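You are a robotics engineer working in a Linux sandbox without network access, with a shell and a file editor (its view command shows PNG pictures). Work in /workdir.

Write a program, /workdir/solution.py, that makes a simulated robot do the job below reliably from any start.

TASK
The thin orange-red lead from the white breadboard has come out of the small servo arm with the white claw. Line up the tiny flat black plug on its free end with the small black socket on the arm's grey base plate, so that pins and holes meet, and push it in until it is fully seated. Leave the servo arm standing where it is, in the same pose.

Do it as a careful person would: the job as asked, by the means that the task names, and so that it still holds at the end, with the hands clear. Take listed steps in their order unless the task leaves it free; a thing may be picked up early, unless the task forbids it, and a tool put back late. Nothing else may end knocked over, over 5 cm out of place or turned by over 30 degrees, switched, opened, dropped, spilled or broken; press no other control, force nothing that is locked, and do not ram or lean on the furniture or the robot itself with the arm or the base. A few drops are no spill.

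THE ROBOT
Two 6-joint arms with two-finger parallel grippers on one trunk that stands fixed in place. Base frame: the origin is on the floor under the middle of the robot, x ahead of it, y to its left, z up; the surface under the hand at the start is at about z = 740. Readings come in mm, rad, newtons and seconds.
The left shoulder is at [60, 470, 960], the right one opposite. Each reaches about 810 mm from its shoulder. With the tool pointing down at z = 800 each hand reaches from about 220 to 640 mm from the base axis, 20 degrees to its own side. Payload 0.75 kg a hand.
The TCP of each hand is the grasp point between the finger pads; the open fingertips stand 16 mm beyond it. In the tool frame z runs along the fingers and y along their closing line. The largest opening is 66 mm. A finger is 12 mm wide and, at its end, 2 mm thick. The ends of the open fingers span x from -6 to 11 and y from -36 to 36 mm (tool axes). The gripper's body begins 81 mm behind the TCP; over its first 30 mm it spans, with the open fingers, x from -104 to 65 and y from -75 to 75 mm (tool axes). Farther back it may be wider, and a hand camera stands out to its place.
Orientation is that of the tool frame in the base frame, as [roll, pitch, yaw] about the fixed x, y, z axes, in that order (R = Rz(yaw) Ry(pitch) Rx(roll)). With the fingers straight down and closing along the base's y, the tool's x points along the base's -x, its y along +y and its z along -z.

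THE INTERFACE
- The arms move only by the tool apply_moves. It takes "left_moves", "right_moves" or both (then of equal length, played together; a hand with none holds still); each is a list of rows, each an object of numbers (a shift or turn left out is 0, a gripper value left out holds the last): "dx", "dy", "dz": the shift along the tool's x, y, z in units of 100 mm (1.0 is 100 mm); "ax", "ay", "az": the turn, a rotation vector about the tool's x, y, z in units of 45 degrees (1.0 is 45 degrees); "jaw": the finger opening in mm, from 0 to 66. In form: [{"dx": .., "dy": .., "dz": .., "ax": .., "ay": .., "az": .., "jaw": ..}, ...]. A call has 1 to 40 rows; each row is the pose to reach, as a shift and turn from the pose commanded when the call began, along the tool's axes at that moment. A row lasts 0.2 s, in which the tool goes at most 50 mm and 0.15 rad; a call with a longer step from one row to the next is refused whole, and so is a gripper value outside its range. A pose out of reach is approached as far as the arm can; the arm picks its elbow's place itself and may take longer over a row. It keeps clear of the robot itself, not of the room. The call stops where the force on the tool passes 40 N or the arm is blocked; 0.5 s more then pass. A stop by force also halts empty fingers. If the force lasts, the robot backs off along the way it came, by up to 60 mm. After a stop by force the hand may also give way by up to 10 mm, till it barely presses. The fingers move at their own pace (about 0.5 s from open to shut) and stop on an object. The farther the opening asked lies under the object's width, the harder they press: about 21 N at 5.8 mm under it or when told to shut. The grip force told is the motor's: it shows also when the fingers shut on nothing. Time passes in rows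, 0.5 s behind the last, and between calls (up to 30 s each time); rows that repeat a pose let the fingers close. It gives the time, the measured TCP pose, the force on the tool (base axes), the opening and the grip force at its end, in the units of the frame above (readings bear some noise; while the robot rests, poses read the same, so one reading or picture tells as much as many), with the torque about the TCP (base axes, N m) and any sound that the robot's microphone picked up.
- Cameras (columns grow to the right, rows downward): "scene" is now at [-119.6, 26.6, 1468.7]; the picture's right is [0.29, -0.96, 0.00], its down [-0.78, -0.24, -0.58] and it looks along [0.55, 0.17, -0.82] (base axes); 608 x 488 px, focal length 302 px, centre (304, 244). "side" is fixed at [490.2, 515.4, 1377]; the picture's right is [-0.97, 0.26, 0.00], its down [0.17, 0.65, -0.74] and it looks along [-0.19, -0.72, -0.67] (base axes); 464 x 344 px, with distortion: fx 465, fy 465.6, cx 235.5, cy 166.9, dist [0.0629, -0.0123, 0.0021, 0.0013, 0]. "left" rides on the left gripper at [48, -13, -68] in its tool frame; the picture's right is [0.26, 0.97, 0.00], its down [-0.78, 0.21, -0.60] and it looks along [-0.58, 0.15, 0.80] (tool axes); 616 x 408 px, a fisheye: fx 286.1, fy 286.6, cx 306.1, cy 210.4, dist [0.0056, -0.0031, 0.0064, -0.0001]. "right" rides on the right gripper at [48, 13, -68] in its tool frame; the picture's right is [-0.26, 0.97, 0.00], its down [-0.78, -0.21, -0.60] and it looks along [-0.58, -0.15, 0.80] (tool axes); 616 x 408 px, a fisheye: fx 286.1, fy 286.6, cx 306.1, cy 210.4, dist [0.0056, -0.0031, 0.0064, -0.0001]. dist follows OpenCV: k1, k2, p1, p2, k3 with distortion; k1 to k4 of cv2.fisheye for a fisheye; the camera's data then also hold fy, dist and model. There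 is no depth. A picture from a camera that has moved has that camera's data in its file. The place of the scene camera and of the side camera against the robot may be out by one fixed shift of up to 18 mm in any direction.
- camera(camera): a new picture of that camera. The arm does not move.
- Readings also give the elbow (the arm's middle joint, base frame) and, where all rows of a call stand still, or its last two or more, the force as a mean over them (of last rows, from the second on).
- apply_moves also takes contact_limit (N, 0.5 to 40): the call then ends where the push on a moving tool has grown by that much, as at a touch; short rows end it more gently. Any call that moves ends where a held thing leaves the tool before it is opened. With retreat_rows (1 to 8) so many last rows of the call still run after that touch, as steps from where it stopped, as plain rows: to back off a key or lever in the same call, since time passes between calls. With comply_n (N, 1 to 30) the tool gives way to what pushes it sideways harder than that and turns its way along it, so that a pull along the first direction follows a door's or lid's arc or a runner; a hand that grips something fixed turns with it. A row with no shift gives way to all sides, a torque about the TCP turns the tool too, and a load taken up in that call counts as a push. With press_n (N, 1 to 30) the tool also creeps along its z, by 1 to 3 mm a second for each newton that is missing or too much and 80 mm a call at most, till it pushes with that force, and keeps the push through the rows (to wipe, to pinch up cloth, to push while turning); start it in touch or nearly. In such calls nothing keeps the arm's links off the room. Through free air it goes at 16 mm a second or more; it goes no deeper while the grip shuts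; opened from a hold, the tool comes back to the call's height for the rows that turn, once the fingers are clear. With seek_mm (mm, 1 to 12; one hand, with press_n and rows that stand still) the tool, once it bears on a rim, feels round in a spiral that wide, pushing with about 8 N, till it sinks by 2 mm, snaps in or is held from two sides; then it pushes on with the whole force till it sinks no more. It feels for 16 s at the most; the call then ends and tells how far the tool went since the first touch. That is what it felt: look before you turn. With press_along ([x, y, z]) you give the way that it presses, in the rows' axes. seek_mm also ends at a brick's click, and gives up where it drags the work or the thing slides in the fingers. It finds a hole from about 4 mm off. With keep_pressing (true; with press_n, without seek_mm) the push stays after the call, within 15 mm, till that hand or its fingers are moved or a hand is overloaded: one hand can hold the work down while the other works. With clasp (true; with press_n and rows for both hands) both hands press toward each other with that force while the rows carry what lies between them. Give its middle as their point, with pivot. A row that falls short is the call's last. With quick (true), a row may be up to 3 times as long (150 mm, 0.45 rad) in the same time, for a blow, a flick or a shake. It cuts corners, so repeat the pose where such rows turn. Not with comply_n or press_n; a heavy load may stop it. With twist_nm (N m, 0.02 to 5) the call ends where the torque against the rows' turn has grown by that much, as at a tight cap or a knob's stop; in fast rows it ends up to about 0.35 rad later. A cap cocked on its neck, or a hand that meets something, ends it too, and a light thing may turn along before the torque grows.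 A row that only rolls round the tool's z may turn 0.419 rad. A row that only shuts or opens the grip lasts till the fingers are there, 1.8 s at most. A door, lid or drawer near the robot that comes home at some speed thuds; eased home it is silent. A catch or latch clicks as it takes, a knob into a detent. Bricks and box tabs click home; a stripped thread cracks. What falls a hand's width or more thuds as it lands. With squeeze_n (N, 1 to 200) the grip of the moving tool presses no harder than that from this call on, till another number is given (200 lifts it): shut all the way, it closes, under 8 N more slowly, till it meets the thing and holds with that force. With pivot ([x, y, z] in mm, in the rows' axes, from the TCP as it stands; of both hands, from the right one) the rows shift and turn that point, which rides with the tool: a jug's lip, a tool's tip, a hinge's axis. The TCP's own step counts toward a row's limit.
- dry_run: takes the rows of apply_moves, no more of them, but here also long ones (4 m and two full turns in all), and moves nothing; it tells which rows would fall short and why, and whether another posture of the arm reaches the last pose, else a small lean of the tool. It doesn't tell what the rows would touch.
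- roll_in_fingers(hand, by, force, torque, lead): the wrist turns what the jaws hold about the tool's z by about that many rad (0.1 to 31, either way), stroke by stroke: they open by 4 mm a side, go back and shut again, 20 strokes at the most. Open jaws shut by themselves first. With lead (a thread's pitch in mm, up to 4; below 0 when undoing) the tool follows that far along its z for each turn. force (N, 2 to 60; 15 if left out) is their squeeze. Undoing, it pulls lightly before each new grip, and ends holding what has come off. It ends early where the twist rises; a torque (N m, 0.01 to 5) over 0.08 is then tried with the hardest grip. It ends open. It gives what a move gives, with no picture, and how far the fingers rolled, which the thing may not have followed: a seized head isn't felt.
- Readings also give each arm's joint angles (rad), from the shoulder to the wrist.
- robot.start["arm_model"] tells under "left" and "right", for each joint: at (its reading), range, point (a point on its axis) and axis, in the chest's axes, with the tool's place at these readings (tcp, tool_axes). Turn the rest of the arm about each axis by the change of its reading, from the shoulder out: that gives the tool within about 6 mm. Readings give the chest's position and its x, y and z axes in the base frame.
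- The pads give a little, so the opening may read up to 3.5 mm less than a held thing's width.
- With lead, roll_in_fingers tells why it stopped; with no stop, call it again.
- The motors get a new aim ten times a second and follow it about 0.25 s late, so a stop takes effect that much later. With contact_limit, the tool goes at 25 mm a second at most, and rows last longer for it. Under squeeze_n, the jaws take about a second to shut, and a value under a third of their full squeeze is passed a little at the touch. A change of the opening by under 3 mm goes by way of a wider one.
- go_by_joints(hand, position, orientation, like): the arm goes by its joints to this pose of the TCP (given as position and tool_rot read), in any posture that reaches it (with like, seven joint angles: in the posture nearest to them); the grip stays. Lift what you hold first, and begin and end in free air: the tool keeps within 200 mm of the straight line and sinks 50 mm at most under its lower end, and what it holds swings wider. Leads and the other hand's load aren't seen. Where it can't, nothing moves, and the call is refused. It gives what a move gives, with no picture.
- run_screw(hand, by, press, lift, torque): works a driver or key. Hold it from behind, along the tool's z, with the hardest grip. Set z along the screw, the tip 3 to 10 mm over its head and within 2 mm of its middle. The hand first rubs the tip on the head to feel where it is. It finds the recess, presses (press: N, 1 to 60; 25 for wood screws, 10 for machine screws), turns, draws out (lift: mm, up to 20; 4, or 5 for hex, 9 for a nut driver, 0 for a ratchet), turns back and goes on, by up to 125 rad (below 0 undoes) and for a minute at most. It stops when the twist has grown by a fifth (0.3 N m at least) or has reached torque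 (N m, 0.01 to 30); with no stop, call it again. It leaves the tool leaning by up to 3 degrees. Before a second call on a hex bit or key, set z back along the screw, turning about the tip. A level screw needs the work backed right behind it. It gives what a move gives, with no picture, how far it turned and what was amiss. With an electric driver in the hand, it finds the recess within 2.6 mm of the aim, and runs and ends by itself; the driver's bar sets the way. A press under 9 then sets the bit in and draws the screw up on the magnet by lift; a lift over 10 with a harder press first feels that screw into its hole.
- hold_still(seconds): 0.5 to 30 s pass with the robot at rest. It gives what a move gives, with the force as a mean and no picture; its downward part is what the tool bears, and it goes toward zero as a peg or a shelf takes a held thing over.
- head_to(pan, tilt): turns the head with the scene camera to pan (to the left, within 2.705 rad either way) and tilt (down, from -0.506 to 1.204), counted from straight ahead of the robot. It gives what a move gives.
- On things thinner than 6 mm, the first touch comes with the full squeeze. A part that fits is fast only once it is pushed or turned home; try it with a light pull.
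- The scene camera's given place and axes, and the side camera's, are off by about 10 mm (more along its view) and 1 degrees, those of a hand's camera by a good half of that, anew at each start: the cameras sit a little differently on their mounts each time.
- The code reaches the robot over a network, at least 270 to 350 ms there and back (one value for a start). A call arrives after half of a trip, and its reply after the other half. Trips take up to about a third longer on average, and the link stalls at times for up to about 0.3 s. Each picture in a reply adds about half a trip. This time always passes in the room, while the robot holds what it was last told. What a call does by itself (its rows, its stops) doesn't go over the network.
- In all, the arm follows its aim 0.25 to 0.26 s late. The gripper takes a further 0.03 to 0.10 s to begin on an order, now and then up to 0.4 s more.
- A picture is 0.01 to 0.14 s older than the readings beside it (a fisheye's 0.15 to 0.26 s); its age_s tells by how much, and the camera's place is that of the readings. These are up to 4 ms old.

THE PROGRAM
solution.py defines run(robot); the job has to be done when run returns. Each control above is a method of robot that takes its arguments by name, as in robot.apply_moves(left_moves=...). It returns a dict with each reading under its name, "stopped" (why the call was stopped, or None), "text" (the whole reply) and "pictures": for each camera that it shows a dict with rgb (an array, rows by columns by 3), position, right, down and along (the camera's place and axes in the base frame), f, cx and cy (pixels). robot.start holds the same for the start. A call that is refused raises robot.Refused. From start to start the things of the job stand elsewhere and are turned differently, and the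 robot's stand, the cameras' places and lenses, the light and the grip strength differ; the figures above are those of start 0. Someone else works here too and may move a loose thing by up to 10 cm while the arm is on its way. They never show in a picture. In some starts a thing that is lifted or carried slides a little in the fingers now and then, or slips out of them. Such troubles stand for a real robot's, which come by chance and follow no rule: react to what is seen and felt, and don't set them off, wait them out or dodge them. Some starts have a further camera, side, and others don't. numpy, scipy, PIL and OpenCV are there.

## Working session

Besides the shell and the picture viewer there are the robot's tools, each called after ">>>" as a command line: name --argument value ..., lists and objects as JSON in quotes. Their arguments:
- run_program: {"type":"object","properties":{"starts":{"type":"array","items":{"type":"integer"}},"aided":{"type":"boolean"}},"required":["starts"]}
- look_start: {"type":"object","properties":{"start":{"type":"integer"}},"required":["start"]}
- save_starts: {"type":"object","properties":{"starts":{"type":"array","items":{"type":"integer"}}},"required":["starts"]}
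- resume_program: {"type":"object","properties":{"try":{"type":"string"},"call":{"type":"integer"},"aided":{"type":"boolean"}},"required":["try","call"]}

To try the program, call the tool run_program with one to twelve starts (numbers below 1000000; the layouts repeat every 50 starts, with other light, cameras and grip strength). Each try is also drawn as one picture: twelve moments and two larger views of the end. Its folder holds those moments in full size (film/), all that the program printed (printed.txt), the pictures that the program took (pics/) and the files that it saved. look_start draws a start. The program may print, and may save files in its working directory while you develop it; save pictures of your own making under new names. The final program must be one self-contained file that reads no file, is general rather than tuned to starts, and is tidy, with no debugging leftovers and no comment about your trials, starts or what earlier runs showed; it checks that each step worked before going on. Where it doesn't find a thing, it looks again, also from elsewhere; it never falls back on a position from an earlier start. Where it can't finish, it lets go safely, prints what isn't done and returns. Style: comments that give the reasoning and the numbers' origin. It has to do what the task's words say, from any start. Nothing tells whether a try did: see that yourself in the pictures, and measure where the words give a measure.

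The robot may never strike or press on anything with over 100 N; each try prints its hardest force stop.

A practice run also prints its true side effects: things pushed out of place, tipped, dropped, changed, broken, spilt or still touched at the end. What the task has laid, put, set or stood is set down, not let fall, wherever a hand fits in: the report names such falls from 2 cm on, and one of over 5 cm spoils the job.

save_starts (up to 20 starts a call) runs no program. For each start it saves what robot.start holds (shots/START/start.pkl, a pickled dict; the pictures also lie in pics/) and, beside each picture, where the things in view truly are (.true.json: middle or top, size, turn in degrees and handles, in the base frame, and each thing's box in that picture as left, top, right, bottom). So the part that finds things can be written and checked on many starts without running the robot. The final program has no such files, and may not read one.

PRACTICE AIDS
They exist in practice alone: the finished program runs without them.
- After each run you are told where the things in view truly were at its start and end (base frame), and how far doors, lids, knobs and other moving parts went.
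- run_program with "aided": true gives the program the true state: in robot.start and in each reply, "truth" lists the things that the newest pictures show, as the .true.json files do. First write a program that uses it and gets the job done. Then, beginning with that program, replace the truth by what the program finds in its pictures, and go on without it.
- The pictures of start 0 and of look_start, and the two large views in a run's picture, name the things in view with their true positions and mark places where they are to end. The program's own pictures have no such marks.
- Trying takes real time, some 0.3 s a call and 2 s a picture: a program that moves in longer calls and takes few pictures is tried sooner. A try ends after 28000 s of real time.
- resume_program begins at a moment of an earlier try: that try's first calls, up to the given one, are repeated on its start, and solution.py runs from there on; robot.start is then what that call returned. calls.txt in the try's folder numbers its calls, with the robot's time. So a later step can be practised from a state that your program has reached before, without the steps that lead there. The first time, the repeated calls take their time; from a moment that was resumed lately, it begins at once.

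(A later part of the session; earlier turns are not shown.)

```bash
cd /workdir/dev; cat src/00_head.py src/10_geom.py src/50_arm.py src/60_bench.py
```

```text
"""Plugs the breadboard's orange-red lead back into the socket on the servo arm's base plate.

The plug is 3 mm thick and the hands lie millimetres and degrees from where they are read,
so everything is measured with the camera of the hand that does the work:

1. The servo arm is found, and serves to calibrate both arms and their cameras.
2. The plug and the course of its lead are found in three close views.
3. A grip is chosen that fits both there and at the socket. If there is no good one, a hand
   first draws the lead along the bench to a better spot.
4. The plug is picked up, measured in the fingers, carried low and pushed home.
5. It counts as done when it was heard to snap in, stays in with the hands clear, and the
   servo arm's display has lit. After any failed step the hand lets go and looks again.
"""
import collections
import contextlib
import copy
import functools
import itertools
import re

import cv2
import numpy as np
from scipy.ndimage import gaussian_filter1d, map_coordinates
from scipy.optimize import least_squares
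from scipy.spatial.transform import Rotation

TABLE = 740.0
HANDS = ("left", "right")
X, Y, Z = range(3)


class Failed(Exception):
    """A step did not work; the message says what was seen or felt."""


@contextlib.contextmanager
def reported():
    """Prints why a step failed, and goes on."""
    try:
        yield
    except Failed as failure:
        print(failure)
    except (ValueError, IndexError, cv2.error) as error:
        DBG(traceback.format_exc())
        print(f"a picture or a plan came out empty: {error}")


# ---------------------------------------------------------------- poses
# Poses are 4 x 4 matrices in mm, or stacks of them. A "twist" is a shift and a rotation
# vector. A box is its low and its high corner.

inv = np.linalg.inv


def pose(at=(0, 0, 0), axes=np.eye(3)):
    at = np.asarray(at, float)
    out = np.zeros(np.broadcast_shapes(at.shape[:-1], axes.shape[:-2]) + (4, 4))
    out[..., :3, :3], out[..., :3, 3], out[..., 3, 3] = axes, at, 1
    return out


def about(axis, angle):
    a, b = (axis + 1) % 3, (axis + 2) % 3
    out = np.zeros(np.shape(angle) + (3, 3))
    out[..., axis, axis] = 1
    out[..., a, a] = out[..., b, b] = np.cos(angle)
    out[..., b, a], out[..., a, b] = np.sin(angle), -np.sin(angle)
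    return out


def from_twist(twist):
    twist = np.asarray(twist, float)
    return pose(twist[..., :3], Rotation.from_rotvec(twist[..., 3:6]).as_matrix())


def to_twist(frame):
    return np.concatenate([frame[..., :3, 3], Rotation.from_matrix(frame[..., :3, :3]).as_rotvec()], axis=-1)


def apply(frame, points):
    points = np.asarray(points, float)
    origin = frame[..., :3, 3] if points.ndim == 1 else frame[..., None, :3, 3]
    return points @ np.swapaxes(frame[..., :3, :3], -1, -2) + origin


def shifted(frame, by):
    return pose(by) @ frame


def nudged(frame, twist):
    """The frame shifted, and turned about its own origin, in the axes that it is given in."""
    return pose(frame[:3, 3]) @ from_twist(twist) @ pose(axes=frame[:3, :3])


def length(v):
    return np.linalg.norm(v, axis=-1)


def unit(v):
    return v / (length(v)[..., None] + 1e-12)


def bearing(vectors):
    return np.arctan2(vectors[..., 1], vectors[..., 0])


def wrapped(angle):
    return (angle + np.pi) % (2 * np.pi) - np.pi


def combinations(*values):
    """Every combination of the values, as one flat array for each of them."""
    return [a.ravel() for a in np.meshgrid(*values, indexing="ij")]


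def pointing_down(heading, lean=0.0):
    """Tool axes: fingers down, tipped by lean toward heading, where the hand's camera looks."""
    return about(Z, heading) @ about(Y, np.pi - lean)


def boxes(*rows):
    return np.array(rows, float).reshape(-1, 2, 3)


def box_skin(box, spacing):
    """Points on the faces of a box."""
    counts = ((box[1] - box[0]) / spacing).astype(int) + 2
    grid = np.stack(combinations(*map(np.linspace, *box, counts)), axis=1)
    return grid[((grid == box[0]) | (grid == box[1])).any(axis=1)]


def box_distance(points, solids, most=60.0):
    """Distance from each point to the nearest box, below zero inside one, and capped at most."""
    out = np.full(points.shape[:-1], most)
    near = ((points > solids.min(axis=(0, 1)) - most) & (points < solids.max(axis=(0, 1)) + most)).all(axis=-1)
    close, best = np.ascontiguousarray(points[near].T, np.float32), out[near]
    for low, high in solids.astype(np.float32)[..., None]:
        gap = np.maximum(low - close, close - high)
        best = np.minimum(best, np.sqrt((np.maximum(gap, 0) ** 2).sum(axis=0)) + np.minimum(gap.max(axis=0), 0))
    out[near] = best
    return out


def hits(origin, rays, solids, grow=0.0):
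    """Distance along each ray to the first box; inf for a miss."""
    rays, origin = np.where(np.abs(rays) < 1e-9, 1e-9, rays)[:, None], origin[..., None, :]
    a, b = (solids[:, 0] - grow - origin) / rays, (solids[:, 1] + grow - origin) / rays
    enter, leave = np.minimum(a, b).max(axis=2), np.maximum(a, b).min(axis=2)
    return np.where((enter < leave) & (leave > 0), enter, np.inf).min(axis=1)


# ---------------------------------------------------------------- the robot's arms

# The hand behind the fingers, as the other hand's camera shows it: the block on its back,
# the rail, the camera and the wrist.
HAND = boxes([-104, -27, -135, -20, 27, -85], [-20, -75, -111, 20, 75, -73],
             [20, -24, -90, 62, 24, -59], [-35, -38, -230, 45, 38, -111])
WHOLE_HAND = np.vstack([HAND, boxes([-32, -38, -81, 32, 38, -30], [-18, -22, -30, 18, 22, 16])])
HAND_SKIN = np.vstack([box_skin(box, spacing) for box, spacing in zip(HAND, (18, (4, 13, 13), 15, 20))])
FINGER_SKIN = np.vstack([np.linspace(a, b, 10) for a in FINGER_BLADE[:4] for b in FINGER_BLADE[4:]] + [FINGER_ROOT])
SKIN = np.vstack([FINGER_SKIN, FINGER_SKIN * [1, -1, 1], HAND_SKIN])
SKIN_PER_OPENING = np.outer(np.repeat([0.5, -0.5, 0], [len(FINGER_SKIN)] * 2 + [len(HAND_SKIN)]), [0, 1, 0])

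STIFFNESS = np.array([135.0, 135, 135, 25, 55, 10])  # N m / rad


def apart(a, b):
    """How far the hand's extremities move, on average, from one tool pose to the other."""
    marks = [FINGERTIP, [-80, 0, -100], [0, 75, -100], [0, -75, -100]]
    return length(apply(a, marks) - apply(b, marks)).mean(axis=-1)


class Link:
    """The robot, with its newest readings and whether the plug was last heard to go in."""

    def __init__(self, robot):
        self.robot, self.state, self.snapped = robot, robot.start, False

    def call(self, name, **arguments):
        try:
            self.state = getattr(self.robot, name)(**arguments)
        except self.robot.Refused as reason:
            raise Failed(f"{name} was refused: {reason}") from reason
        for sound in re.findall(r"\b(snap|pop)\b", self.state["text"]):
            self.snapped = sound == "snap"
        return self.state

    def picture(self, camera):
        return View(self.robot.camera(camera=camera)["pictures"][camera])


class Arm:
    """One arm. Joint vectors are the motors' readings; tool poses are where the hand truly is.

    The two differ by error: an offset for each joint and a small shift of the tool.
    """

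    def __init__(self, link, hand):
        self.link, self.hand = link, hand
        self.side = 1 if hand == "right" else -1
        model = link.robot.start["arm_model"][hand]
        points = np.array(model["point"])
        self.shoulder = points[1] + link.robot.start["chest position"]
        self.lengths = length(np.diff([points[1], points[3], points[5], model["tcp"]], axis=0))
        self.crank = np.arccos((points[3, 2] - points[1, 2]) / self.lengths[0]) - model["at"][1]
        self.limits = np.delete(model["range"], 2, axis=0)  # the third joint listed is fixed
        self.rest = pose([380, self.shoulder[1], TABLE + 260], pointing_down(0))
        self.mount = nominal_mount(hand)
        self.error = np.zeros(9)
        self.bias = np.zeros(6)
        self.command = self.command_for(self.joints)

    def forward(self, q):
        q = np.moveaxis(q, -1, 0)
        yawed = about(Z, self.side * q[0])
        upper, fore = yawed @ about(Y, q[1] + self.crank), yawed @ about(Y, q[1] + q[2])
        tool = fore @ about(Z, self.side * q[3]) @ about(Y, q[4]) @ about(Z, self.side * q[5])
        return pose(self.shoulder + sum(a * link[..., 2] for a, link in zip(self.lengths, (upper, fore, tool))), tool)

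    def inverse(self, tool):
        upper, fore, hand = self.lengths
        x, y, z = np.moveaxis(apply(tool, [0, 0, -hand]) - self.shoulder, -1, 0)
        bend = np.arccos(np.clip((x * x + y * y + z * z - upper ** 2 - fore ** 2) / (2 * upper * fore), -1, 1))
        yaw = np.arctan2(y, x)
        pitch = np.arctan2(np.hypot(x, y), z) - np.arctan2(fore * np.sin(bend), upper + fore * np.cos(bend))
        rest = about(Y, -pitch - bend) @ about(Z, -yaw) @ tool[..., :3, :3]
        return np.stack([self.side * yaw, pitch - self.crank, bend + self.crank,
                         self.side * np.arctan2(rest[..., 1, 2], rest[..., 0, 2]),
                         np.arccos(np.clip(rest[..., 2, 2], -1, 1)),
                         self.side * np.arctan2(rest[..., 2, 1], -rest[..., 2, 0])], axis=-1)

    def true_pose(self, q, error=None):
        error = self.error if error is None else error
        return self.forward(q + error[:6]) @ pose(error[6:])

    def joints_for(self, tool):
        return self.inverse(tool @ pose(-self.error[6:])) - self.error[:6]

    def strain(self, q):
        """0 for an easy posture, more toward a straight elbow or wrist, inf if out of reach."""
        bend, pitch = q[..., 2] - self.crank, q[..., 4]
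        within = ((q > self.limits[:, 0] + 0.06) & (q < self.limits[:, 1] - 0.06)).all(axis=-1)
        cost = (np.maximum(0.95 - bend, 0) / 0.3) ** 2 + (np.maximum(0.6 - pitch, 0) / 0.3) ** 2
        return np.where(within & (bend > 0.5) & (pitch > 0.3) & (np.abs(q[..., 3]) < 2.0), cost, np.inf)

    def sweep(self, a, b):
        """Tool poses from a to b: the fingertips go straight while each joint turns about evenly."""
        start, end = self.joints_for(np.array([a, b]))
        count = int(max(apart(a, b) / 10, np.abs(end - start).max() / 0.1)) + 2
        tools = self.true_pose(np.linspace(start, end, count))
        return shifted(tools, np.linspace(apply(a, FINGERTIP), apply(b, FINGERTIP), count) - apply(tools, FINGERTIP))

    def can_follow(self, tools):
        """Whether the joints turn smoothly, with elbow and wrist hardly straighter than at the ends."""
        q = self.joints_for(tools)
        bends = q[:, [2, 4]] - [self.crank, 0]
        return (np.abs(np.diff(q, axis=0)).max() < 0.25 and ((q[1:] > self.limits[:, 0]) & (q[1:] < self.limits[:, 1])).all()
                and (bends > np.min([[0.6, 0.3], bends[0], bends[-1]], axis=0) - 0.04).all())

    def command_for(self, q, way=0.0):
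        """The command that brings the joints to q when they move by way.

        Readings against commands show a sag and, round it, a band in which a joint sticks
        (rad). At the shoulder both grow with the reach.
        """
        reach = length(apply(self.forward(q), [0, 0, -self.lengths[2]])[:2] - self.shoulder[:2]) / 550
        sag = np.array([0, 0.029 * reach, 0.006, 0, 0, 0])
        band = np.array([0.002, 0.003 + 0.019 * reach, 0.006, 0.003, 0.004, 0.003])
        return np.clip(q - sag + self.bias + band * np.clip(way / 0.002, -1, 1), *self.limits.T)

    def reading(self, name):
        return self.link.state[f"{self.hand}_{name}"]

    @property
    def joints(self):
        axes = Rotation.from_euler("xyz", self.reading("tool_rot")).as_matrix()
        return self.inverse(pose(self.reading("position"), axes))

    @property
    def tool(self):
        return self.true_pose(self.joints)

    @property
    def opening(self):
        return self.reading("gripper_width")

    @property
    def holding(self):
        """Whether shut fingers have something between them; the squeezed lead may not show."""
        return self.opening > 0.4

    def jump(self, q):
        """An absolute move through free air; it also makes sure what the robot was last told."""
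        target = self.forward(self.command_for(q))
        self.link.call("go_by_joints", hand=self.hand, position=target[:3, 3].tolist(),
                       orientation=Rotation.from_matrix(target[:3, :3]).as_euler("xyz").tolist(),
                       like=np.insert(q, 2, 0).tolist())
        self.command = self.command_for(q)

    def play(self, commands, jaw=None, haste=1.0):
        """Runs straight in the joints from command to command, in rows well within the limits."""
        fine = [self.command]
        for q in commands:
            way = self.forward(np.linspace(fine[-1], q, 11))
            steps = 10 * to_twist(inv(way[:-1]) @ way[1:])
            pace = haste * np.clip(min(q[2], fine[-1][2]) - self.crank, 0.5, 1) ** 2
            count = int(max(length(steps[:, :3]).max() / 35, length(steps[:, 3:]).max() / 0.11) / pace) + 1
            fine += list(np.linspace(fine[-1], q, count + 1)[1:])
        for first in range(1, len(fine), 40):
            part = np.array(fine[first:first + 40])
            steps = to_twist(inv(self.forward(self.command)) @ self.forward(part)) / np.repeat([100, np.pi / 4], 3)
            grip = {} if jaw is None else {"jaw": float(jaw)}
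            rows = [dict(zip(("dx", "dy", "dz", "ax", "ay", "az"), step), **grip) for step in steps.tolist()]
            reply = self.link.call("apply_moves", **{f"{self.hand}_moves": rows})
            if reply["stopped"] or "short by" in reply["text"]:
                # Rows count from the commanded pose, and the robot has just changed that.
                self.command = self.joints
                self.jump(self.joints)
                # Near a straight elbow or wrist friction alone reads as 35 N, so there a force
                # stop gets one slower try. Anywhere else something is in the way.
                if haste == 1 and "force" in (reply["stopped"] or "") and self.strain(self.joints) > 0.3:
                    return self.play(fine[np.argmin(length(fine[:first + 40] - self.command)):], jaw, 0.4)
                raise Failed(f"the {self.hand} hand did not get there: {reply['stopped'] or 'out of reach'}")
            self.command = part[-1]

    def follow(self, tools, jaw=None):
        """Moves through tool poses, aiming past each by the sag and the friction."""
        path = self.joints_for(tools)
        commands = [self.command_for(q, q - before) for before, q in zip([self.joints, *path], path)]
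        self.play([*commands, commands[-1]], jaw)

    def pushing(self, q, push):
        """Where the joints have to aim for the fingertips to press down with push (N) at q."""
        heights = apply(self.forward(q + 1e-5 * np.eye(7, 6)), FINGERTIP)[:, 2] / 1000
        return q - push * (heights[:6] - heights[6]) / 1e-5 / STIFFNESS

    def creep(self, tool, jaw=None, push=0.0):
        """One short, exact step. What a free step misses by is learnt as bias for the next ones."""
        goal = self.joints_for(tool)
        aim = self.pushing(goal, push)
        self.play([self.command_for(aim, aim - self.joints)], jaw)
        if not push and not self.link.snapped:
            self.bias = np.clip(self.bias + 0.3 * (goal - self.joints), -0.015, 0.015)

    def ease_off(self):
        """Leaves a push that friction alone holds, so the hand neither lifts now nor jumps as it opens."""
        self.play([self.command_for(self.pushing(self.joints, 3.0))] * 3)

    def grip(self, jaw, rows=3):
        self.play([self.command] * rows, jaw)

    def look(self):
        view = self.link.picture(self.hand)
        view.joints = self.joints
        view.frame = self.tool @ self.mount
        view.free[grown(finger_mask(view, self.mount, self.opening), 1)] = 0
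        return view


# ---------------------------------------------------------------- the bench

# The breadboard lies on a black disc, and its knob board reaches 170 mm from the disc's
# middle; the hands keep out of that circle on every side.
DISC = boxes([-64, -25, 4, 64, 25, 50], [-25, -64, 4, 25, 64, 50], [-49, -49, 4, 49, 49, 50])
CONTROLLER = boxes([-80, -80, 0, 80, 80, 95], [-170, -75, 0, 170, 75, 45],
                   [-75, -170, 0, 75, 170, 45], [-130, -130, 0, 130, 130, 45])
DECK = boxes([-300, -700, 0, 190, 700, 840])
MARGIN = 15.0  # a moving hand trails its path by up to a centimetre


class Bench:
    """Where things stand, and how the hands get about between them."""

    def __init__(self, link):
        self.link = link
        self.arms = [Arm(link, hand) for hand in HANDS]
        self.rig = self.controller = None
        self.front = None  # the x of the bench's near edge
        self.random = np.random.default_rng(0)

    def other(self, arm):
        return self.arms[arm is self.arms[0]]

    def off_plate(self, points):
        """How far points lie from the servo arm's base plate, up to 60 mm."""
        return box_distance(apply(inv(self.rig), points), FOOT)

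    def clearance(self, tools, opening, beside=None):
        """The least gap between a hand and everything else, the other hand at beside included.

        Fingertips may come down to the bench and the socket, so those count 20 mm farther.
        """
        skin = SKIN + np.multiply.outer(opening, SKIN_PER_OPENING)
        spare = 20.0 * (SKIN[:, 2] > -20)
        in_rig = apply(inv(self.rig) @ tools, skin)
        gaps = [box_distance(in_rig, TOWER), in_rig[..., 2] + spare, box_distance(in_rig, FOOT) + spare,
                box_distance(apply(inv(self.controller) @ tools, skin), CONTROLLER),
                box_distance(apply(tools, skin), DECK)]
        if beside is not None:
            gaps.append(box_distance(apply(inv(beside) @ tools, skin), WHOLE_HAND, 75.0) - 15)
        return np.min(gaps, axis=(0, -1))

    def route(self, arm, goal, allowed):
        """Tool poses, 10 mm apart, that lead the hand to goal clear of everything.

        allowed tells for places of the fingertips whether the way may pass there. Where the
        straight way is barred, a tree of detours grows from each end till the two meet.
        """
        start, opening, beside = arm.tool, arm.opening, self.other(arm).tool
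        ends = np.array([start, goal])
        gaps = self.clearance(ends, opening, beside)

        def clear(tools):
            # Close to either end the hand needs no more room than it has there.
            needed = np.minimum(MARGIN, (gaps - 2 + 0.2 * apart(tools[:, None], ends)).min(axis=1))
            return self.clearance(tools, opening, beside) >= needed

        def linked(a, b):
            tools = arm.sweep(a, b)
            return (arm.can_follow(tools) and allowed(apply(tools[1:-1], FINGERTIP)).all()
                    and clear(tools[::5]).all() and clear(tools).all())

        def straightened(way):
            last = next(k for k in range(len(way) - 1, 0, -1) if k == 1 or linked(way[0], way[k]))
            return [*arm.sweep(way[0], way[last])[1:], *(straightened(way[last:]) if way[last + 1:] else [])]

        def reach_out(tree, via):
            nodes = np.array([way[-1] for way in tree])
            nearest = np.argsort(apart(nodes, via) + 60 * length(arm.joints_for(nodes) - arm.joints_for(via)))
            way = next((tree[k] + [via] for k in dict.fromkeys([0, *nearest[:2]]) if linked(nodes[k], via)), None)
            tree += [way] if way else []
            return way

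        if linked(start, goal):
            return arm.sweep(start, goal)[1:]
        trees = [[start]], [[goal]]
        for turn in range(8):
            seeds = [way[-1] for way in min(trees, key=len)] if turn % 2 else arm.sweep(start, goal)
            scatter = self.random.normal(size=(3000, 6)) * self.random.uniform(0.1, 1, (3000, 1))
            vias = self.random.choice(seeds, 3000) @ pose(FINGERTIP) @ from_twist(scatter * [0, 0, 0, 0.4, 0.5, 0.7])
            vias = shifted(vias @ pose(-FINGERTIP), scatter[:, :3] * [110, 110, 60])
            vias = vias[np.isfinite(arm.strain(arm.joints_for(vias))) & allowed(apply(vias, FINGERTIP))][:600]
            vias = vias[clear(vias)][:250]
            for via in vias[np.argsort(apart(vias[:, None], ends).sum(axis=1))]:
                out, back = (reach_out(tree, via) for tree in trees)
                if out and back:
                    return np.array(straightened(out + back[-2::-1]))
        raise Failed(f"the {arm.hand} hand has no clear way")

    def travel(self, arm, goal, jaw=66.0):
        """Takes the empty hand to goal, above the lead; the fingers open only once it is there."""
        lowest = min(TABLE + LEAD_HEIGHT, apply(arm.tool, FINGERTIP)[2], apply(goal, FINGERTIP)[2]) - 3
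        path = self.route(arm, goal, lambda tips: tips[:, 2] > lowest)
        wider = jaw > arm.opening + 1
        arm.follow(path[::-3][::-1], None if wider else jaw)
        if wider:
            arm.grip(jaw)

    def park(self, arm):
        if self.rig is not None and length((arm.tool - arm.rest)[:3, 3]) > 50:
            self.travel(arm, arm.rest)

    def view_of(self, arm, target, distances, earlier=(), margin=25.0, small=False):
        """Goes to look at the target, from a direction unlike those of the earlier views."""
        heading, lean, distance = combinations(np.radians(np.arange(0, 360, 15)), (0, 0.2, 0.4, 0.6, 0.75), distances)
        axes = pointing_down(heading, lean)
        gaze = axes @ unit(np.array([-0.25, -0.1 * arm.side, 1.0]))  # free of the fingers
        tools = pose(target - distance[:, None] * gaze, axes) @ pose(-arm.mount[:3, 3])
        joints, beside = arm.joints_for(tools), self.other(arm).tool
        cost = 0.25 * arm.strain(joints) + (distance - distances[0]) / 200 + 0.08 * length(joints - arm.joints) - 0.1 * lean
        unlike = [length(gaze - unit(target - view.frame[:3, 3])) for view in earlier]
        cost -= np.min([np.full(len(gaze), 0.8), *unlike], axis=0) + 2 * np.min([np.full(len(gaze), 0.35), *unlike[-2:]], axis=0)
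        cost[apply(tools, FINGERTIP)[:, 2] < TABLE + LEAD_HEIGHT + 5] = np.inf
        for frame, solids in [(beside, WHOLE_HAND)] + [(self.rig, TOWER)] * small:
            # A dark thing is lost both behind another one and in front of it.
            origin, rays = apply(inv(frame), target), gaze @ frame[:3, :3]
            cost[np.isfinite(hits(origin, -rays, solids, 6.0))] = np.inf
            cost[np.isfinite(hits(origin, rays, solids, 10.0))] += 1.0
        if small:
            cost += np.isfinite(hits(origin, rays, RIG[:2], 10.0)) - 0.5 * np.minimum(lean, 0.6)
        for best in np.argsort(cost)[:np.isfinite(cost).sum()]:
            if self.clearance(tools[best], 66, beside) > margin:
                self.travel(arm, tools[best])
                return arm.look()
        raise Failed(f"the {arm.hand} hand cannot get a view of {np.round(target)}")
```

```bash
cd /workdir/dev; cat src/70_survey.py; cat dbg.py; cat y18.py; cat lib.py; cat ed.py
```

```text
# ---------------------------------------------------------------- finding things

# How far an arm may be off: the described 2 to 6 degrees lie mostly in the wrist.
ERROR_SPREAD = np.array([0.015, 0.015, 0.015, 0.04, 0.04, 0.04, 0.5, 0.5, 1.5])
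RIG_MIDDLE = np.array([15.0, 0.0, 45.0])


def on_bench(place):
    return pose([place[0], place[1], TABLE], about(Z, place[2]))


def beyond_reach(points):
    """How far points lie outside the part of the bench that the hands can work on."""
    return length(np.maximum(np.abs(points[..., :2] - [500, 0]) - [260, 450], 0))


def front_edge(scene, rig):
    """The pixel at which the bright bench ends, on the way from the servo arm to the robot."""
    pixels = scene.project(rig[:3, 3] - np.outer(np.arange(0, rig[0, 3], 2), [1, 0, 0]))
    bare = cv2.morphologyEx(cv2.blur(scene.grey, (3, 3)), cv2.MORPH_CLOSE, np.ones((1, 101)))
    return pixels[np.argmax(np.r_[sample(bare, pixels[:-1]) < 0.65 * scene.bench.mean(), True])]


class Survey(Bench):
    """The bench together with the means to find what is on it.

    The servo arm doubles as a calibration target: each view of it gives the hand's true
    pose against it, and all such sightings together give its place and the arms' errors.
    """

    def __init__(self, link):
        super().__init__(link)
        self.sightings, self.places, self.misfit = [], np.zeros((0, 3)), 0.0
        self.recent = []
        self.gazes = itertools.cycle([(0.0, 0.9), (-0.25, 1.05), (0.2, 1.0)])  # of the head
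        self.enough = 0.82      # the share of an outline that has to fit
        self.rig_pixels = None  # where the scene camera shows the servo arm's dark parts

    def survey(self):
        self.rig_pixels = None
        for arm in self.arms:
            # What stands on the bench is not known yet, so a low hand first rises above it all.
            if (low := TABLE + 170 - arm.tool[2, 3]) > 0 and self.rig is not None:
                arm.follow(arm.sweep(arm.tool, shifted(arm.tool, [0, 0, low])))
            arm.jump(arm.inverse(arm.rest))
        pan, tilt = next(self.gazes)
        self.link.call("head_to", pan=pan, tilt=tilt)
        scene = self.link.picture("scene")
        # Poor light, or a joint of the servo arm that is a degree off, makes outlines fit less
        # well, so each further survey asks for a little less.
        self.enough = max(self.enough - 0.07, 0.55)
        self.rig = rig = self.rig_in(scene)
        self.controller = self.controller_in(scene, rig)
        for arm in self.by_distance(rig[:3, 3]):
            self.calibrate(arm)
        # The scene camera misplaces other things by as many pixels as the servo arm.
        off = np.clip(scene.project(apply(self.rig, RIG_MIDDLE)) - scene.project(apply(rig, RIG_MIDDLE)), -15, 15)
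        self.controller = pose(scene.on_level(scene.project(self.controller[:3, 3]) + off, TABLE))
        self.front = scene.on_level(front_edge(scene, rig) + off, TABLE)[0]
        self.rig_pixels = scene.silhouette(rig, RIG) & (scene.grey < 0.4 * scene.bench.mean())

    def rig_has_moved(self):
        """The robot's arms are dark too, so only a move can turn the servo arm's pixels bright."""
        if self.rig_pixels is None:
            return True
        scene = self.link.picture("scene")
        DBG2('moved', np.mean(scene.grey[self.rig_pixels] > 0.6 * scene.bench.mean()), self.rig_pixels.sum())
        return np.mean(scene.grey[self.rig_pixels] > 0.6 * scene.bench.mean()) > 0.15

    def by_distance(self, point):
        return sorted(self.arms, key=lambda arm: length(arm.shoulder - point))

    def rig_in(self, scene):
        turns, found = np.radians(np.arange(0, 360, 8)), []
        for seed in itertools.product((350, 550), (-300, -100, 100, 300), [0]):
            _, rig = match_shape(scene, RIG, on_bench(seed), 110, turns)
            score, rig = match_shape(scene, RIG, rig, 20, turns)
            in_camera = inv(scene.frame) @ rig
            sight = (scene, lambda x: in_camera @ pose([*x[:2], 0], about(Z, x[2])), rig_outline(scene))
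            share = fit_outlines([sight], [10, 10, 0.1], (3, 2, 2))[2]
            found.append((score + share - beyond_reach(rig[:3, 3]) / 200, rig))
        # Another dark thing may match the silhouette, but not the outline as well.
        score, rig = max(found, key=lambda entry: entry[0])
        if score < self.enough + 0.3:
            raise Failed("the scene camera does not show the servo arm")
        return rig

    def controller_in(self, scene, rig):
        scene = copy.copy(scene)
        taken = scene.silhouette(rig, RIG)
        for arm in self.arms:
            taken |= scene.silhouette(arm.tool, WHOLE_HAND)
        scene.grey = np.where(grown(taken, 8), scene.bench.mean(), scene.grey)
        found = [match_shape(scene, DISC, on_bench(seed), 110, [0.0])
                 for seed in itertools.product((450, 650), range(-300, 301, 200), [0])]
        return max(found, key=lambda entry: entry[0] - beyond_reach(entry[1][:3, 3]) / 400)[1]

    def calibrate(self, arm):
        """Finds where the arm's camera sits on the hand, and where the hand truly is."""
        views, fitted, mounted = [], 0, False
        while fitted < 4:
            if len(views) == fitted + 3:
                raise Failed(f"the {arm.hand} hand's pictures do not match the servo arm")
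            view = self.view_of(arm, apply(self.rig, RIG_MIDDLE), (250, 280, 310), views, margin=45.0)
            views.append(view)
            if not mounted:
                # Two openings tell the camera's distance from the fingers.
                shots = [(view, arm.opening)]
                arm.grip(30)
                mount, share = fit_mount(arm.hand, shots + [(arm.look(), arm.opening)])
                if share < self.enough:
                    continue
                arm.mount, mounted = mount, True
            fitted += self.sight_rig(arm, view)
        self.recent += [(arm, view) for view in views]
        self.park(arm)

    def sight_rig(self, arm, view):
        """Takes in a view of the whole servo arm; tells whether the model fitted it."""
        view.frame = arm.true_pose(view.joints) @ arm.mount
        for reach, turns in ((60, range(-10, 11, 5)), (130, range(0, 360, 8))):
            _, guess = match_shape(view, RIG, self.rig, reach, np.radians(turns))
            _, guess = match_shape(view, RIG, guess, 25, np.radians(range(-12, 13, 4)))
            in_camera = inv(view.frame) @ guess @ pose(RIG_MIDDLE)
            sight = (view, lambda x: in_camera @ from_twist(x) @ pose(-RIG_MIDDLE), rig_outline(view))
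            fits = [fit_outlines([sight], np.repeat([10, 0.06], 3), (12, 10, 7, 5, 3, 2, 2), np.r_[offset, 0, 0, 0])
                    for offset in np.vstack([np.zeros(3), 8 * sphere(6)])]
            x, covariance, share = max(fits, key=lambda fit: fit[2])
            if share > self.enough:
                # Beyond the fit's own doubt, the arm's model is good to 0.5 mm and 0.2 degrees.
                weight = np.linalg.cholesky(inv(4 * covariance + np.diag(np.repeat([0.5, 0.0035], 3) ** 2))).T
                self.add_sighting(arm, view.joints, arm.mount @ in_camera @ from_twist(x), weight)
                return True
        return False

    def add_sighting(self, arm, joints, in_tool, weight):
        def residuals(x):
            errors, places = x[:18].reshape(2, 9), x[18:].reshape(-1, 3)
            misses = [w @ to_twist(inv(on_bench(places[k]) @ pose(RIG_MIDDLE)) @ a.true_pose(q, errors[self.arms.index(a)]) @ seen)
                      for a, q, seen, w, k in self.sightings]
            return np.concatenate([*misses, *(errors / ERROR_SPREAD)])

        def solve(places):
            self.sightings[-1][-1] = len(places) - 1
            start = np.concatenate([*(a.error for a in self.arms), *places])
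            return least_squares(residuals, start, x_scale="jac")

        self.sightings.append([arm, joints, in_tool, weight, 0])
        fit = solve(self.places) if len(self.places) else None
        if fit is None or fit.cost > self.misfit + 40:
            # No error of the arms explains this sighting: the servo arm stands somewhere new.
            rig = arm.true_pose(joints) @ in_tool @ pose(-RIG_MIDDLE)
            fit = solve([*self.places, [*rig[:2, 3], np.arctan2(rig[1, 0], rig[0, 0])]])
        self.arms[0].error, self.arms[1].error = fit.x[:18].reshape(2, 9)
        self.places, self.misfit = fit.x[18:].reshape(-1, 3), fit.cost
        self.rig = on_bench(self.places[-1])

    def could_be_plug(self, points):
        return ((beyond_reach(points) < 40) & (box_distance(apply(inv(self.rig), points), np.vstack([RIG, TOWER])) > 3)
                & (length(apply(inv(self.controller), points)[..., :2]) > 140))

    def likely_places(self):
        """Where on the bench the recent views suggest the plug, the likeliest first."""
        points, weights = np.zeros((0, 3)), np.zeros(0)
        for arm, view in self.recent:
            view.frame = arm.true_pose(view.joints) @ arm.mount
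            pixels, sure = plug_spots(view)
            found = view.on_level(pixels, TABLE + 6)
            keep = self.could_be_plug(found) & ~sample(grown(view.silhouette(self.rig, np.vstack([RIG, TOWER])), 3), pixels, order=0)
            points, weights = np.vstack([points, found[keep]]), np.r_[weights, sure[keep]]
        places = []
        while len(points):
            close = length(points[:, None] - points) < 20
            best = np.argmax(close @ weights + 0.1 * weights)
            if close[best] @ weights > 0.5:
                places.append(points[best])
            points, weights = points[~close[best]], weights[~close[best]]
        return places

    def find_plug(self, expected):
        """The plug's pose and its lead; the lead alone where it runs into hiding at the servo arm."""
        ruled_out = []
        for place in itertools.chain([] if expected is None else [expected], self.search(), [self.rig[:3, 3]]):
            if (tries := sum(length(place - old) < 25 for old in ruled_out)) < 3:
                with reported():
                    return self.inspect(self.take_turn(place, farther=tries == 1), place)
                if self.off_plate(place) < 40:
                    with reported():
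                        return None, self.find_lead(place)
                ruled_out.append(place)
        raise Failed("the plug is nowhere to be seen")

    def find_lead(self, end):
        """The lead, from where it is lost to sight near end."""
        target = self.rig[:3, 3] + 110 * unit((self.controller - self.rig)[:3, 3])
        arm, views = self.take_turn(target), []
        for _ in range(3):
            views.append(self.view_of(arm, (target + end) / 2, (230, 270, 310), views))
        for view in views:
            view.free[grown(view.silhouette(self.rig, TOWER), 3)] = 0
            view.orange = cv2.dilate(view.orange, np.ones((3, 3)))  # from so far the lead is 2 px wide
        points = np.vstack([view.on_level(np.argwhere(view.orange.T > 0.6), TABLE + z) for view in views for z in range(0, 30, 2)])
        points = points[(length(points - end) < 180) & (self.off_plate(points) > 15)]
        support = sum(sample(cv2.GaussianBlur(view.orange, (0, 0), 1.5), view.project(points)) for view in views)
        leads = [lead_through(views, point) for point in points[np.argsort(-support)[:300:30]]]
        leads = [lead[::way] for lead in leads for way in (1, -1) if len(lead) > 16]
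        lead = min(leads, key=lambda lead: length(lead[0] - end) - 0.5 * len(lead), default=None)
        if lead is None or self.off_plate(lead[0]) > 50:
            raise Failed(f"no lead runs toward {np.round(end)}")
        return lead

    def search(self):
        """Looks over the bench, part by part, and yields the places that may hold the plug."""
        here, there = self.rig[:3, 3], self.controller[:3, 3]
        across = np.cross(unit(there - here), [0, 0, 100])
        for share, side in ((0.35, -0.7), (0.3, 0.5), (0, -1), (0, 1), (0.6, -1.5), (-0.3, 0), (0.6, 1.2)):
            target = here + share * (there - here) + side * across
            target[0] = np.clip(target[0], 320, 600)
            arm, views = self.take_turn(target), []
            for _ in range(2):
                views.append(self.view_of(arm, target, (280, 320, 360), views))
            self.recent += [(arm, view) for view in views]
            places, self.recent = self.likely_places(), []
            yield from places[:2]

    def take_turn(self, point, farther=False):
        arm = self.by_distance(point)[int(farther)]
        self.park(self.other(arm))
        return arm

    def inspect(self, arm, near):
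        """The plug's pose and its lead, from three close views that agree."""
        views = []
        for _ in range(6):
            views.append(self.view_of(arm, near + [0, 0, 8], (150, 180, 215), views[-3:], small=True))
            self.recent.append((arm, views[-1]))
            places = [p for p in plug_places(views[-3:]) if self.could_be_plug(p) and length(p - near) < 130]
            places.sort(key=lambda place: length(place - near) > 25)
            if len(views) < 3:
                continue
            if not places and len(views) > 3:
                break
            for place in places[:2]:
                trial = [copy.copy(view) for view in views[-3:]]
                plug, share = fit_plug(trial, place)
                lead, _ = trace_lead(trial, plug)
                if share > 0.6 and is_lead_end(trial, plug, lead):
                    aimed, near = length(place - near) < 40, place
                    if aimed and share > 1.0 - 0.04 * len(views):
                        return plug, lead
                    break
        raise Failed(f"close views show no plug near {np.round(near)}")


# ---- development only
import pickle, time, sys, traceback
np.set_printoptions(precision=2,suppress=True,linewidth=200)
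def tw(T):
    t=to_twist(T); return np.r_[t[:3],np.degrees(t[3:])]
_Link=Link
class Link(_Link):
    def __init__(self,robot):
        _Link.__init__(self,robot); self.log=[]; self.moves=[]; self.truth={}; self.n=0; self.note(robot.start); globals()['LINK']=self
    def note(self,o):
        for t in o.get('truth',[]): self.truth[t['name']]=t
    def call(self,name,**k):
        o=_Link.call(self,name,**k); self.note(o); self.n+=1
        extra=[l for l in o['text'].split('\n') if not l.startswith(('left_','right_','chest','head','t:','stops so far','left joints allow','right joints allow'))]
        if extra: print('  [%d]'%self.n,extra)
        return o
    def picture(self,camera):
        o=self.robot.camera(camera=camera); self.note(o); self.n+=1
        f=sys._getframe(1); tag=f.f_code.co_name if f.f_code.co_name!='look' else f.f_back.f_code.co_name
        self.log.append(dict(cam=camera,tag=tag,n=self.n,pic=o['pictures'][camera],state={k:v for k,v in self.state.items() if k not in('pictures','arm_model','truth')},truth=dict(self.truth)))
        a=f.f_locals.get('self')
        if isinstance(a,Arm): self.log[-1].update(mount=a.mount.copy(),error=a.error.copy())
        return View(o["pictures"][camera])
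_play=Arm.play
def _logged(self,commands,*a,**k):
    c0,q0=self.command,self.joints
    _play(self,commands,*a,**k); self.link.moves.append(dict(hand=self.hand,n=self.link.n,t=self.link.state['t'],c0=c0,q0=q0,c=np.array(commands),q=self.joints,F=self.reading('ft_force'),w=self.opening,truth=dict(self.link.truth),tag=sys._getframe(1).f_code.co_name))
Arm.play=_logged
def dump():
    pickle.dump(LINK.log,open('log.pkl','wb')); pickle.dump(LINK.moves,open('moves.pkl','wb'))
def rigtruth():
    r=LINK.truth['servo claw rig']; return pose(r['centre'][:2]+[740],about(Z,np.radians(r['yaw'])))
def pt():
    if 'servo lead rig plug' not in LINK.truth: return ''
    p=LINK.truth['servo lead rig plug']; return f"TRUE {p['centre']} inrig {apply(inv(rigtruth()),p['centre']).round(1)} yaw {p['yaw']} tilt {p['tilt']}"
def store(B,name,**k):
    L=B.link; L.call('hold_still',seconds=0.5)
    d={a:b for a,b in B.__dict__.items() if a not in('link','arms','recent','sightings','tried','gazes')}
    pickle.dump(dict(bench=d,arms=[{a:b for a,b in A.__dict__.items() if a!='link'} for A in B.arms],sight=[[B.arms.index(s[0])]+s[1:] for s in B.sightings],truth=L.truth,k=k,start={a:L.robot.start[a] for a in('arm_model','chest position')}),open(name,'wb')); print('stored',name,L.n)
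def restore(robot,path,cls):
    st=pickle.load(open('/workdir/runs/'+path,'rb')); robot.start.update(st['start']); L=Link(robot); L.truth={**st['truth'],**L.truth}; B=cls(L); B.__dict__.update(st['bench'])
    for A,d in zip(B.arms,st['arms']): A.__dict__.update(d)
    B.sightings=[[B.arms[s[0]]]+s[1:] for s in st['sight']]
    return B,st['k']
def pp(T): return f"{T[:3,3].round(1)} yaw {np.degrees(np.arctan2(-T[0,1],T[1,1])):.0f} tilt {np.degrees(np.arccos(np.clip(abs(T[2,2]),0,1))):.0f}"
def DBG(*a):
    DBG2(*a)
    if a[0] not in('approach','held','socket','cyan') or a[0]!='cyan' and a[-1]<0.55: print(*[np.round(x,2) if isinstance(x,float) else np.round(x,1) if isinstance(x,np.ndarray) else x for x in a])
def DBG2(*a): print(LINK.n,*a,file=open('detail.txt','a'))
def wrap(cls,name,f):
    old=getattr(cls,name)
    def new(self,*a,**k):
        r=old(self,*a,**k); f(self,r,*a); return r
    setattr(cls,name,new)
def desc(g): return 'none' if g.arm is None else f"{g.cost:.1f} {g.arm.hand} w{g.width:.0f} lean {np.degrees(np.arcsin(-g.tool[2,0])):.0f} open {g.opening:.0f}"
wrap(Job,'plan_grip',lambda s,r,plug,lead,*a:print('[%d]'%LINK.n,pp(plug),len(lead),'grip',desc(r)))
wrap(Job,'drag',lambda s,r,d,l:DBG('dragged',float(d.cost),d.arm.hand,(apply(d.end,FINGERTIP)-apply(d.start,FINGERTIP))[:2],tw(d.end@inv(d.start))[5].round()))
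wrap(Job,'sight_held',lambda s,r,g,*h:DBG2('held',pp(g.arm.tool@r),pt()))
wrap(Job,'sight_socket',lambda s,r,a,h:DBG2('hover',pp(inv(r)@a.tool@h),pt()))
_survey=Job.survey
def _s(self):
    _survey(self); globals()['JOB']=self; store(self,'s.pkl')
Job.survey=_s
_F=Failed.__init__
def _f(self,*a): _F(self,'[%d] '%LINK.n+a[0]+' @'+'<'.join(x.name for x in traceback.extract_stack()[-2:-6:-1]))
Failed.__init__=_f
wrap(Job,'inspect',lambda s,r,*a:DBG2('arch',apply(inv(r[0]),r[1][2:7])[:,0].mean(),pp(r[0]),pt()))
_run=run
def run(robot):
    globals()['PATIENCE']+=robot.start['t']
    try: _run(robot)
    finally: dump()
    print('END',LINK.n,LINK.state['t'],pt())
def resume(robot,name,call):
    B,_=restore(robot,name+'/s.pkl',Job); B.link.call('hold_still',seconds=0.5); B.link.n=call
    for m in pickle.load(open(f'/workdir/runs/{name}/moves.pkl','rb')):
        if m['n']<=call: B.arms[HANDS.index(m['hand'])].command=m['c'][-1]
    return B
PATIENCE=500
def _wound(s,g,plug,lead):
    if g.arm is not None: print(f'   wound {s.winding(g.arm,plug,lead,g.tool[None],g.held[None])[1][0]:.2f} est {s.overstretch+TAUT:.0f}')
wrap(Job,'plan_grip',_wound)
def righting(rest,now):
    (p0,l0),(p1,l1)=rest,now; n=min(len(l0),len(l1))-1; m=n-8
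    stand=pose(np.r_[l1[m,:2],0],about(Z,bearing(l1[n]-l1[m])-bearing(l0[n]-l0[m])))@pose(np.r_[-l0[m,:2],0])@p0
    return stand@inv(p1)
def plan_right(B,move,lead):
    k, heading, lean, roll = combinations(np.arange(4, 10), np.radians(np.arange(0,360,15)), np.radians(np.arange(-60, 61, 15)), (0, -0.4, 0.4,-0.8,0.8))
    axes = pointing_down(heading, lean) @ about(X, roll)
    t=np.einsum('nij,ni->nj',axes,unit(lead[k+1]-lead[k-1]))
    tools = pose(lead[k], axes) @ pose([0, 0, 5] - FINGERTIP)
    base=2*shove_cost(tools,16.,0.,lead[:24])+(t[:,1]/0.3)**2+(t[:,2]/0.7)**2
    best=Drag(np.inf)
    for arm in B.arms:
        ends=move@tools
        c=base+B.effort(arm,np.array([tools,tools@STAND_OFF]),16,9.).max(axis=0)+B.effort(arm,np.array([ends,ends@STAND_OFF]),16,9.).max(axis=0)
        i=np.argmin(c); print(arm.hand,c[i],base[i],k[i],t[i],np.isfinite(c).sum())
        if c[i]<best.cost: best=Drag(c[i],arm,tools[i],ends[i],np.zeros(3))
    return best
def run(robot):
    B=resume(robot,'075_start521183',41); rest,now=pickle.load(open('/workdir/dev/st75.pkl','rb'))
    move=righting(rest,now); print(tw(move)[3:],pp(move@now[0]))
    p=now[0]; st=move@p; move=nudged(p,0.85*np.r_[st[:3,3]-p[:3,3],to_twist(move)[3:]])@inv(p)
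    d=plan_right(B,move,now[1]); B.expected=now[1][0]
    try:
        with reported(): B.drag(d,now[1])
        print(pt())
        with reported(): B.let_go()
        d.arm.look(); print(pt())
        plug,lead=B.find_plug(B.expected); print(pp(plug),plug[2,:3]); print(apply(inv(plug),lead[::3]).T.round())
    finally: dump()
import glob as _g
from util import *
for _f in sorted(_g.glob('/workdir/dev/src/*.py')): exec(compile(open(_f).read(),_f,'exec'))
def toolpose(st,h): return pose(st[h+'_position'],Rotation.from_euler('xyz',st[h+'_tool_rot']).as_matrix())
def show(v,pts=None,k=1,crop=None,g=0.6,cols=None,mask=None):
    im=gam(np.ascontiguousarray(v.rgb[:,:,::-1]),g)
    if mask is not None:
        im=im.copy(); cv2.drawContours(im,cv2.findContours(mask.astype(np.uint8),cv2.RETR_LIST,cv2.CHAIN_APPROX_NONE)[0],-1,(255,100,0),1)
    x0,y0,x1,y1=[int(a) for a in crop] if crop is not None else (0,0,im.shape[1],im.shape[0])
    im=cv2.warpAffine(im,np.array([[k,0,(.5-x0)*k-.5],[0,k,(.5-y0)*k-.5]]),(int((x1-x0)*k),int((y1-y0)*k)),flags=cv2.INTER_CUBIC)
    if pts is not None:
        for i,p in enumerate(pts):
            if np.all(np.abs(p)<3000): cv2.circle(im,(int(round((p[0]-x0+.5)*k-.5)),int(round((p[1]-y0+.5)*k-.5))),1 if k>1.5 else 0,(0,255,0) if cols is None else cols[i],-1)
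    return im
def tw(T):
    t=to_twist(T); return np.r_[t[:3],np.degrees(t[3:])]
class R_: pass
def fakearm(hand,s=3):
    r=R_(); r.start=shot(s); return Arm(Link(r),hand)
def turn(x=0.,y=0.,z=0.): return Rotation.from_rotvec([x,y,z]).as_matrix()
def rigof(T):
    r=T['servo claw rig']; return pose(r['centre'][:2]+[740],about(Z,np.radians(r['yaw'])))
def getview(e,arm=None):
    v=View(e['pic'])
    if 'mount' in e:
        a=ARMS[e['cam']]; a.link.state=e['state']; a.mount,a.error=e['mount'],e['error']; v.joints=a.joints; v.frame=a.tool@a.mount; v.tool=a.tool
        v.free[grown(finger_mask(v,a.mount,a.opening),1)]=0
    return v
ARMS={h:fakearm(h) for h in HANDS}
def DBG(*a): print(*[np.round(x,2) if isinstance(x,float) else np.round(x,1) if isinstance(x,np.ndarray) else x for x in a])
def DBG2(*a): pass
def jobof(name):
    st=pickle.load(open(f'/workdir/runs/{name}/s.pkl','rb')); r=R_(); r.start={**shot(3),**st['start']}; B=Job(Link(r)); B.__dict__.update(st['bench'])
    for A,d in zip(B.arms,st['arms']): A.__dict__.update(d)
    return B
def seen_plug(name,n):
    L,_=run_(name); E=[e for e in L if e['tag']=='view_of' and e['n']<=n][-3:]; V=[getview(e) for e in E]
    t=np.array(E[-1]['truth']['servo lead rig plug']['centre']); pl=min(plug_places(V),key=lambda p:length(p-t))
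    plug,share=fit_plug(V,pl); lead,_=trace_lead(V,plug)
    return plug,lead,V
def desc(g): return 'none' if g.arm is None else f"{g.cost:.1f} {g.arm.hand} w{g.width:.0f} lean {np.degrees(np.arcsin(-g.tool[2,0])):.0f} open {g.opening:.0f}"
def pp(T): return f"{T[:3,3].round(1)} yaw {np.degrees(np.arctan2(-T[0,1],T[1,1])):.0f} tilt {np.degrees(np.arccos(np.clip(abs(T[2,2]),0,1))):.0f}"
def rep(f,a,b):
    p='/workdir/dev/src/'+f; s=open(p).read(); assert s.count(a)==1,(f,s.count(a),a); open(p,'w').write(s.replace(a,b))
def between(f,a,z,b):
    p='/workdir/dev/src/'+f; s=open(p).read(); assert s.count(a)==1,(f,s.count(a),a); i=s.index(a); j=s.index(z,i) if z else len(s); open(p,'w').write(s[:i]+b+s[j:])
```

```bash
cd /workdir/runs; ls | tail -30; cat 075_start521183/printed.txt | head -120; cat 071_start521786/printed.txt; cat 071_start521183/printed.txt
```

```text
070_start197858
070_start290296
070_start3180
070_start337295
070_start407223
070_start498341
070_start690838
070_start72859
070_start772065
070_start89771
070_start949148
070_start949182
071_start143981
071_start521183
071_start521786
071_start629243
071_start783747
071_start849739
071_start85377
071_start912826
071_start921629
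071_start942484
071_start950025
072_start521183
072_start521786
073_start521183
074_start521183
075_start521183
076_start521183
077_start521786
stored s.pkl 31
[41] [281.9  90.  741.9] yaw -100 tilt 89 30 grip 6.1 right w12 lean -38 open 20
   wound 0.00 est 415
[63] held like this, the plug cannot be brought to the socket @seat_for<plug_in<attempt<run
[87] [277.9  92.9 741.7] yaw -103 tilt 90 29 grip 8.3 right w12 lean -36 open 20
   wound 0.00 est 415
[105] the fingers are 0.0 mm apart, not on the plug as planned @sight_held<new<pick<attempt
[129] [268.5  87.7 743.5] yaw -102 tilt 88 36 grip none
aim [2. 1. 0.] 0.98
[143] the right hand has no clear way @route<low_route<carry<drag
[167] [268.   85.8 742.9] yaw -99 tilt 89 30 grip none
aim [-2. -1. -0.] 0.95
[181] the right hand has no clear way @route<low_route<carry<drag
[205] [266.9  82.9 743.3] yaw -94 tilt 88 29 grip none
aim [-1. -0. -0.] 0.96
[219] the right hand has no clear way @route<low_route<carry<drag
Not done: the plug is not in its socket.
END 232 905.4 TRUE [272.0, 85.0, 743.0] inrig [-72.5 178.1   3. ] yaw 166.0 tilt 90
the plug does not go into the socket
the fingers are 0.9 mm apart, not on the plug as planned
the fingers are 0.0 mm apart, not on the plug as planned
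the fingers are 0.2 mm apart, not on the plug as planned
the plug does not go into the socket
the fingers are 1.2 mm apart, not on the plug as planned
the plug does not show between the fingers
the fingers are 0.9 mm apart, not on the plug as planned
the fingers are 1.4 mm apart, not on the plug as planned
Not done: the plug is not in its socket.
the plug came out again when it was let go
close views show no plug near [334. -51. 750.]
the fingers are 0.5 mm apart, not on the plug as planned
held like this, the plug cannot be brought to the socket
the fingers are 0.0 mm apart, not on the plug as planned
the right hand has no clear way
the right hand did not get there: stopped in row 4 (right hand): the force on the tool passed its limit at 40 N (the readings are from after the stop); the commanded pose is now the measured one
the right hand has no clear way
the fingers are 0.0 mm apart, not on the plug as planned
the right hand has no clear way
the fingers are 0.0 mm apart, not on the plug as planned
Not done: the plug is not in its socket.
```

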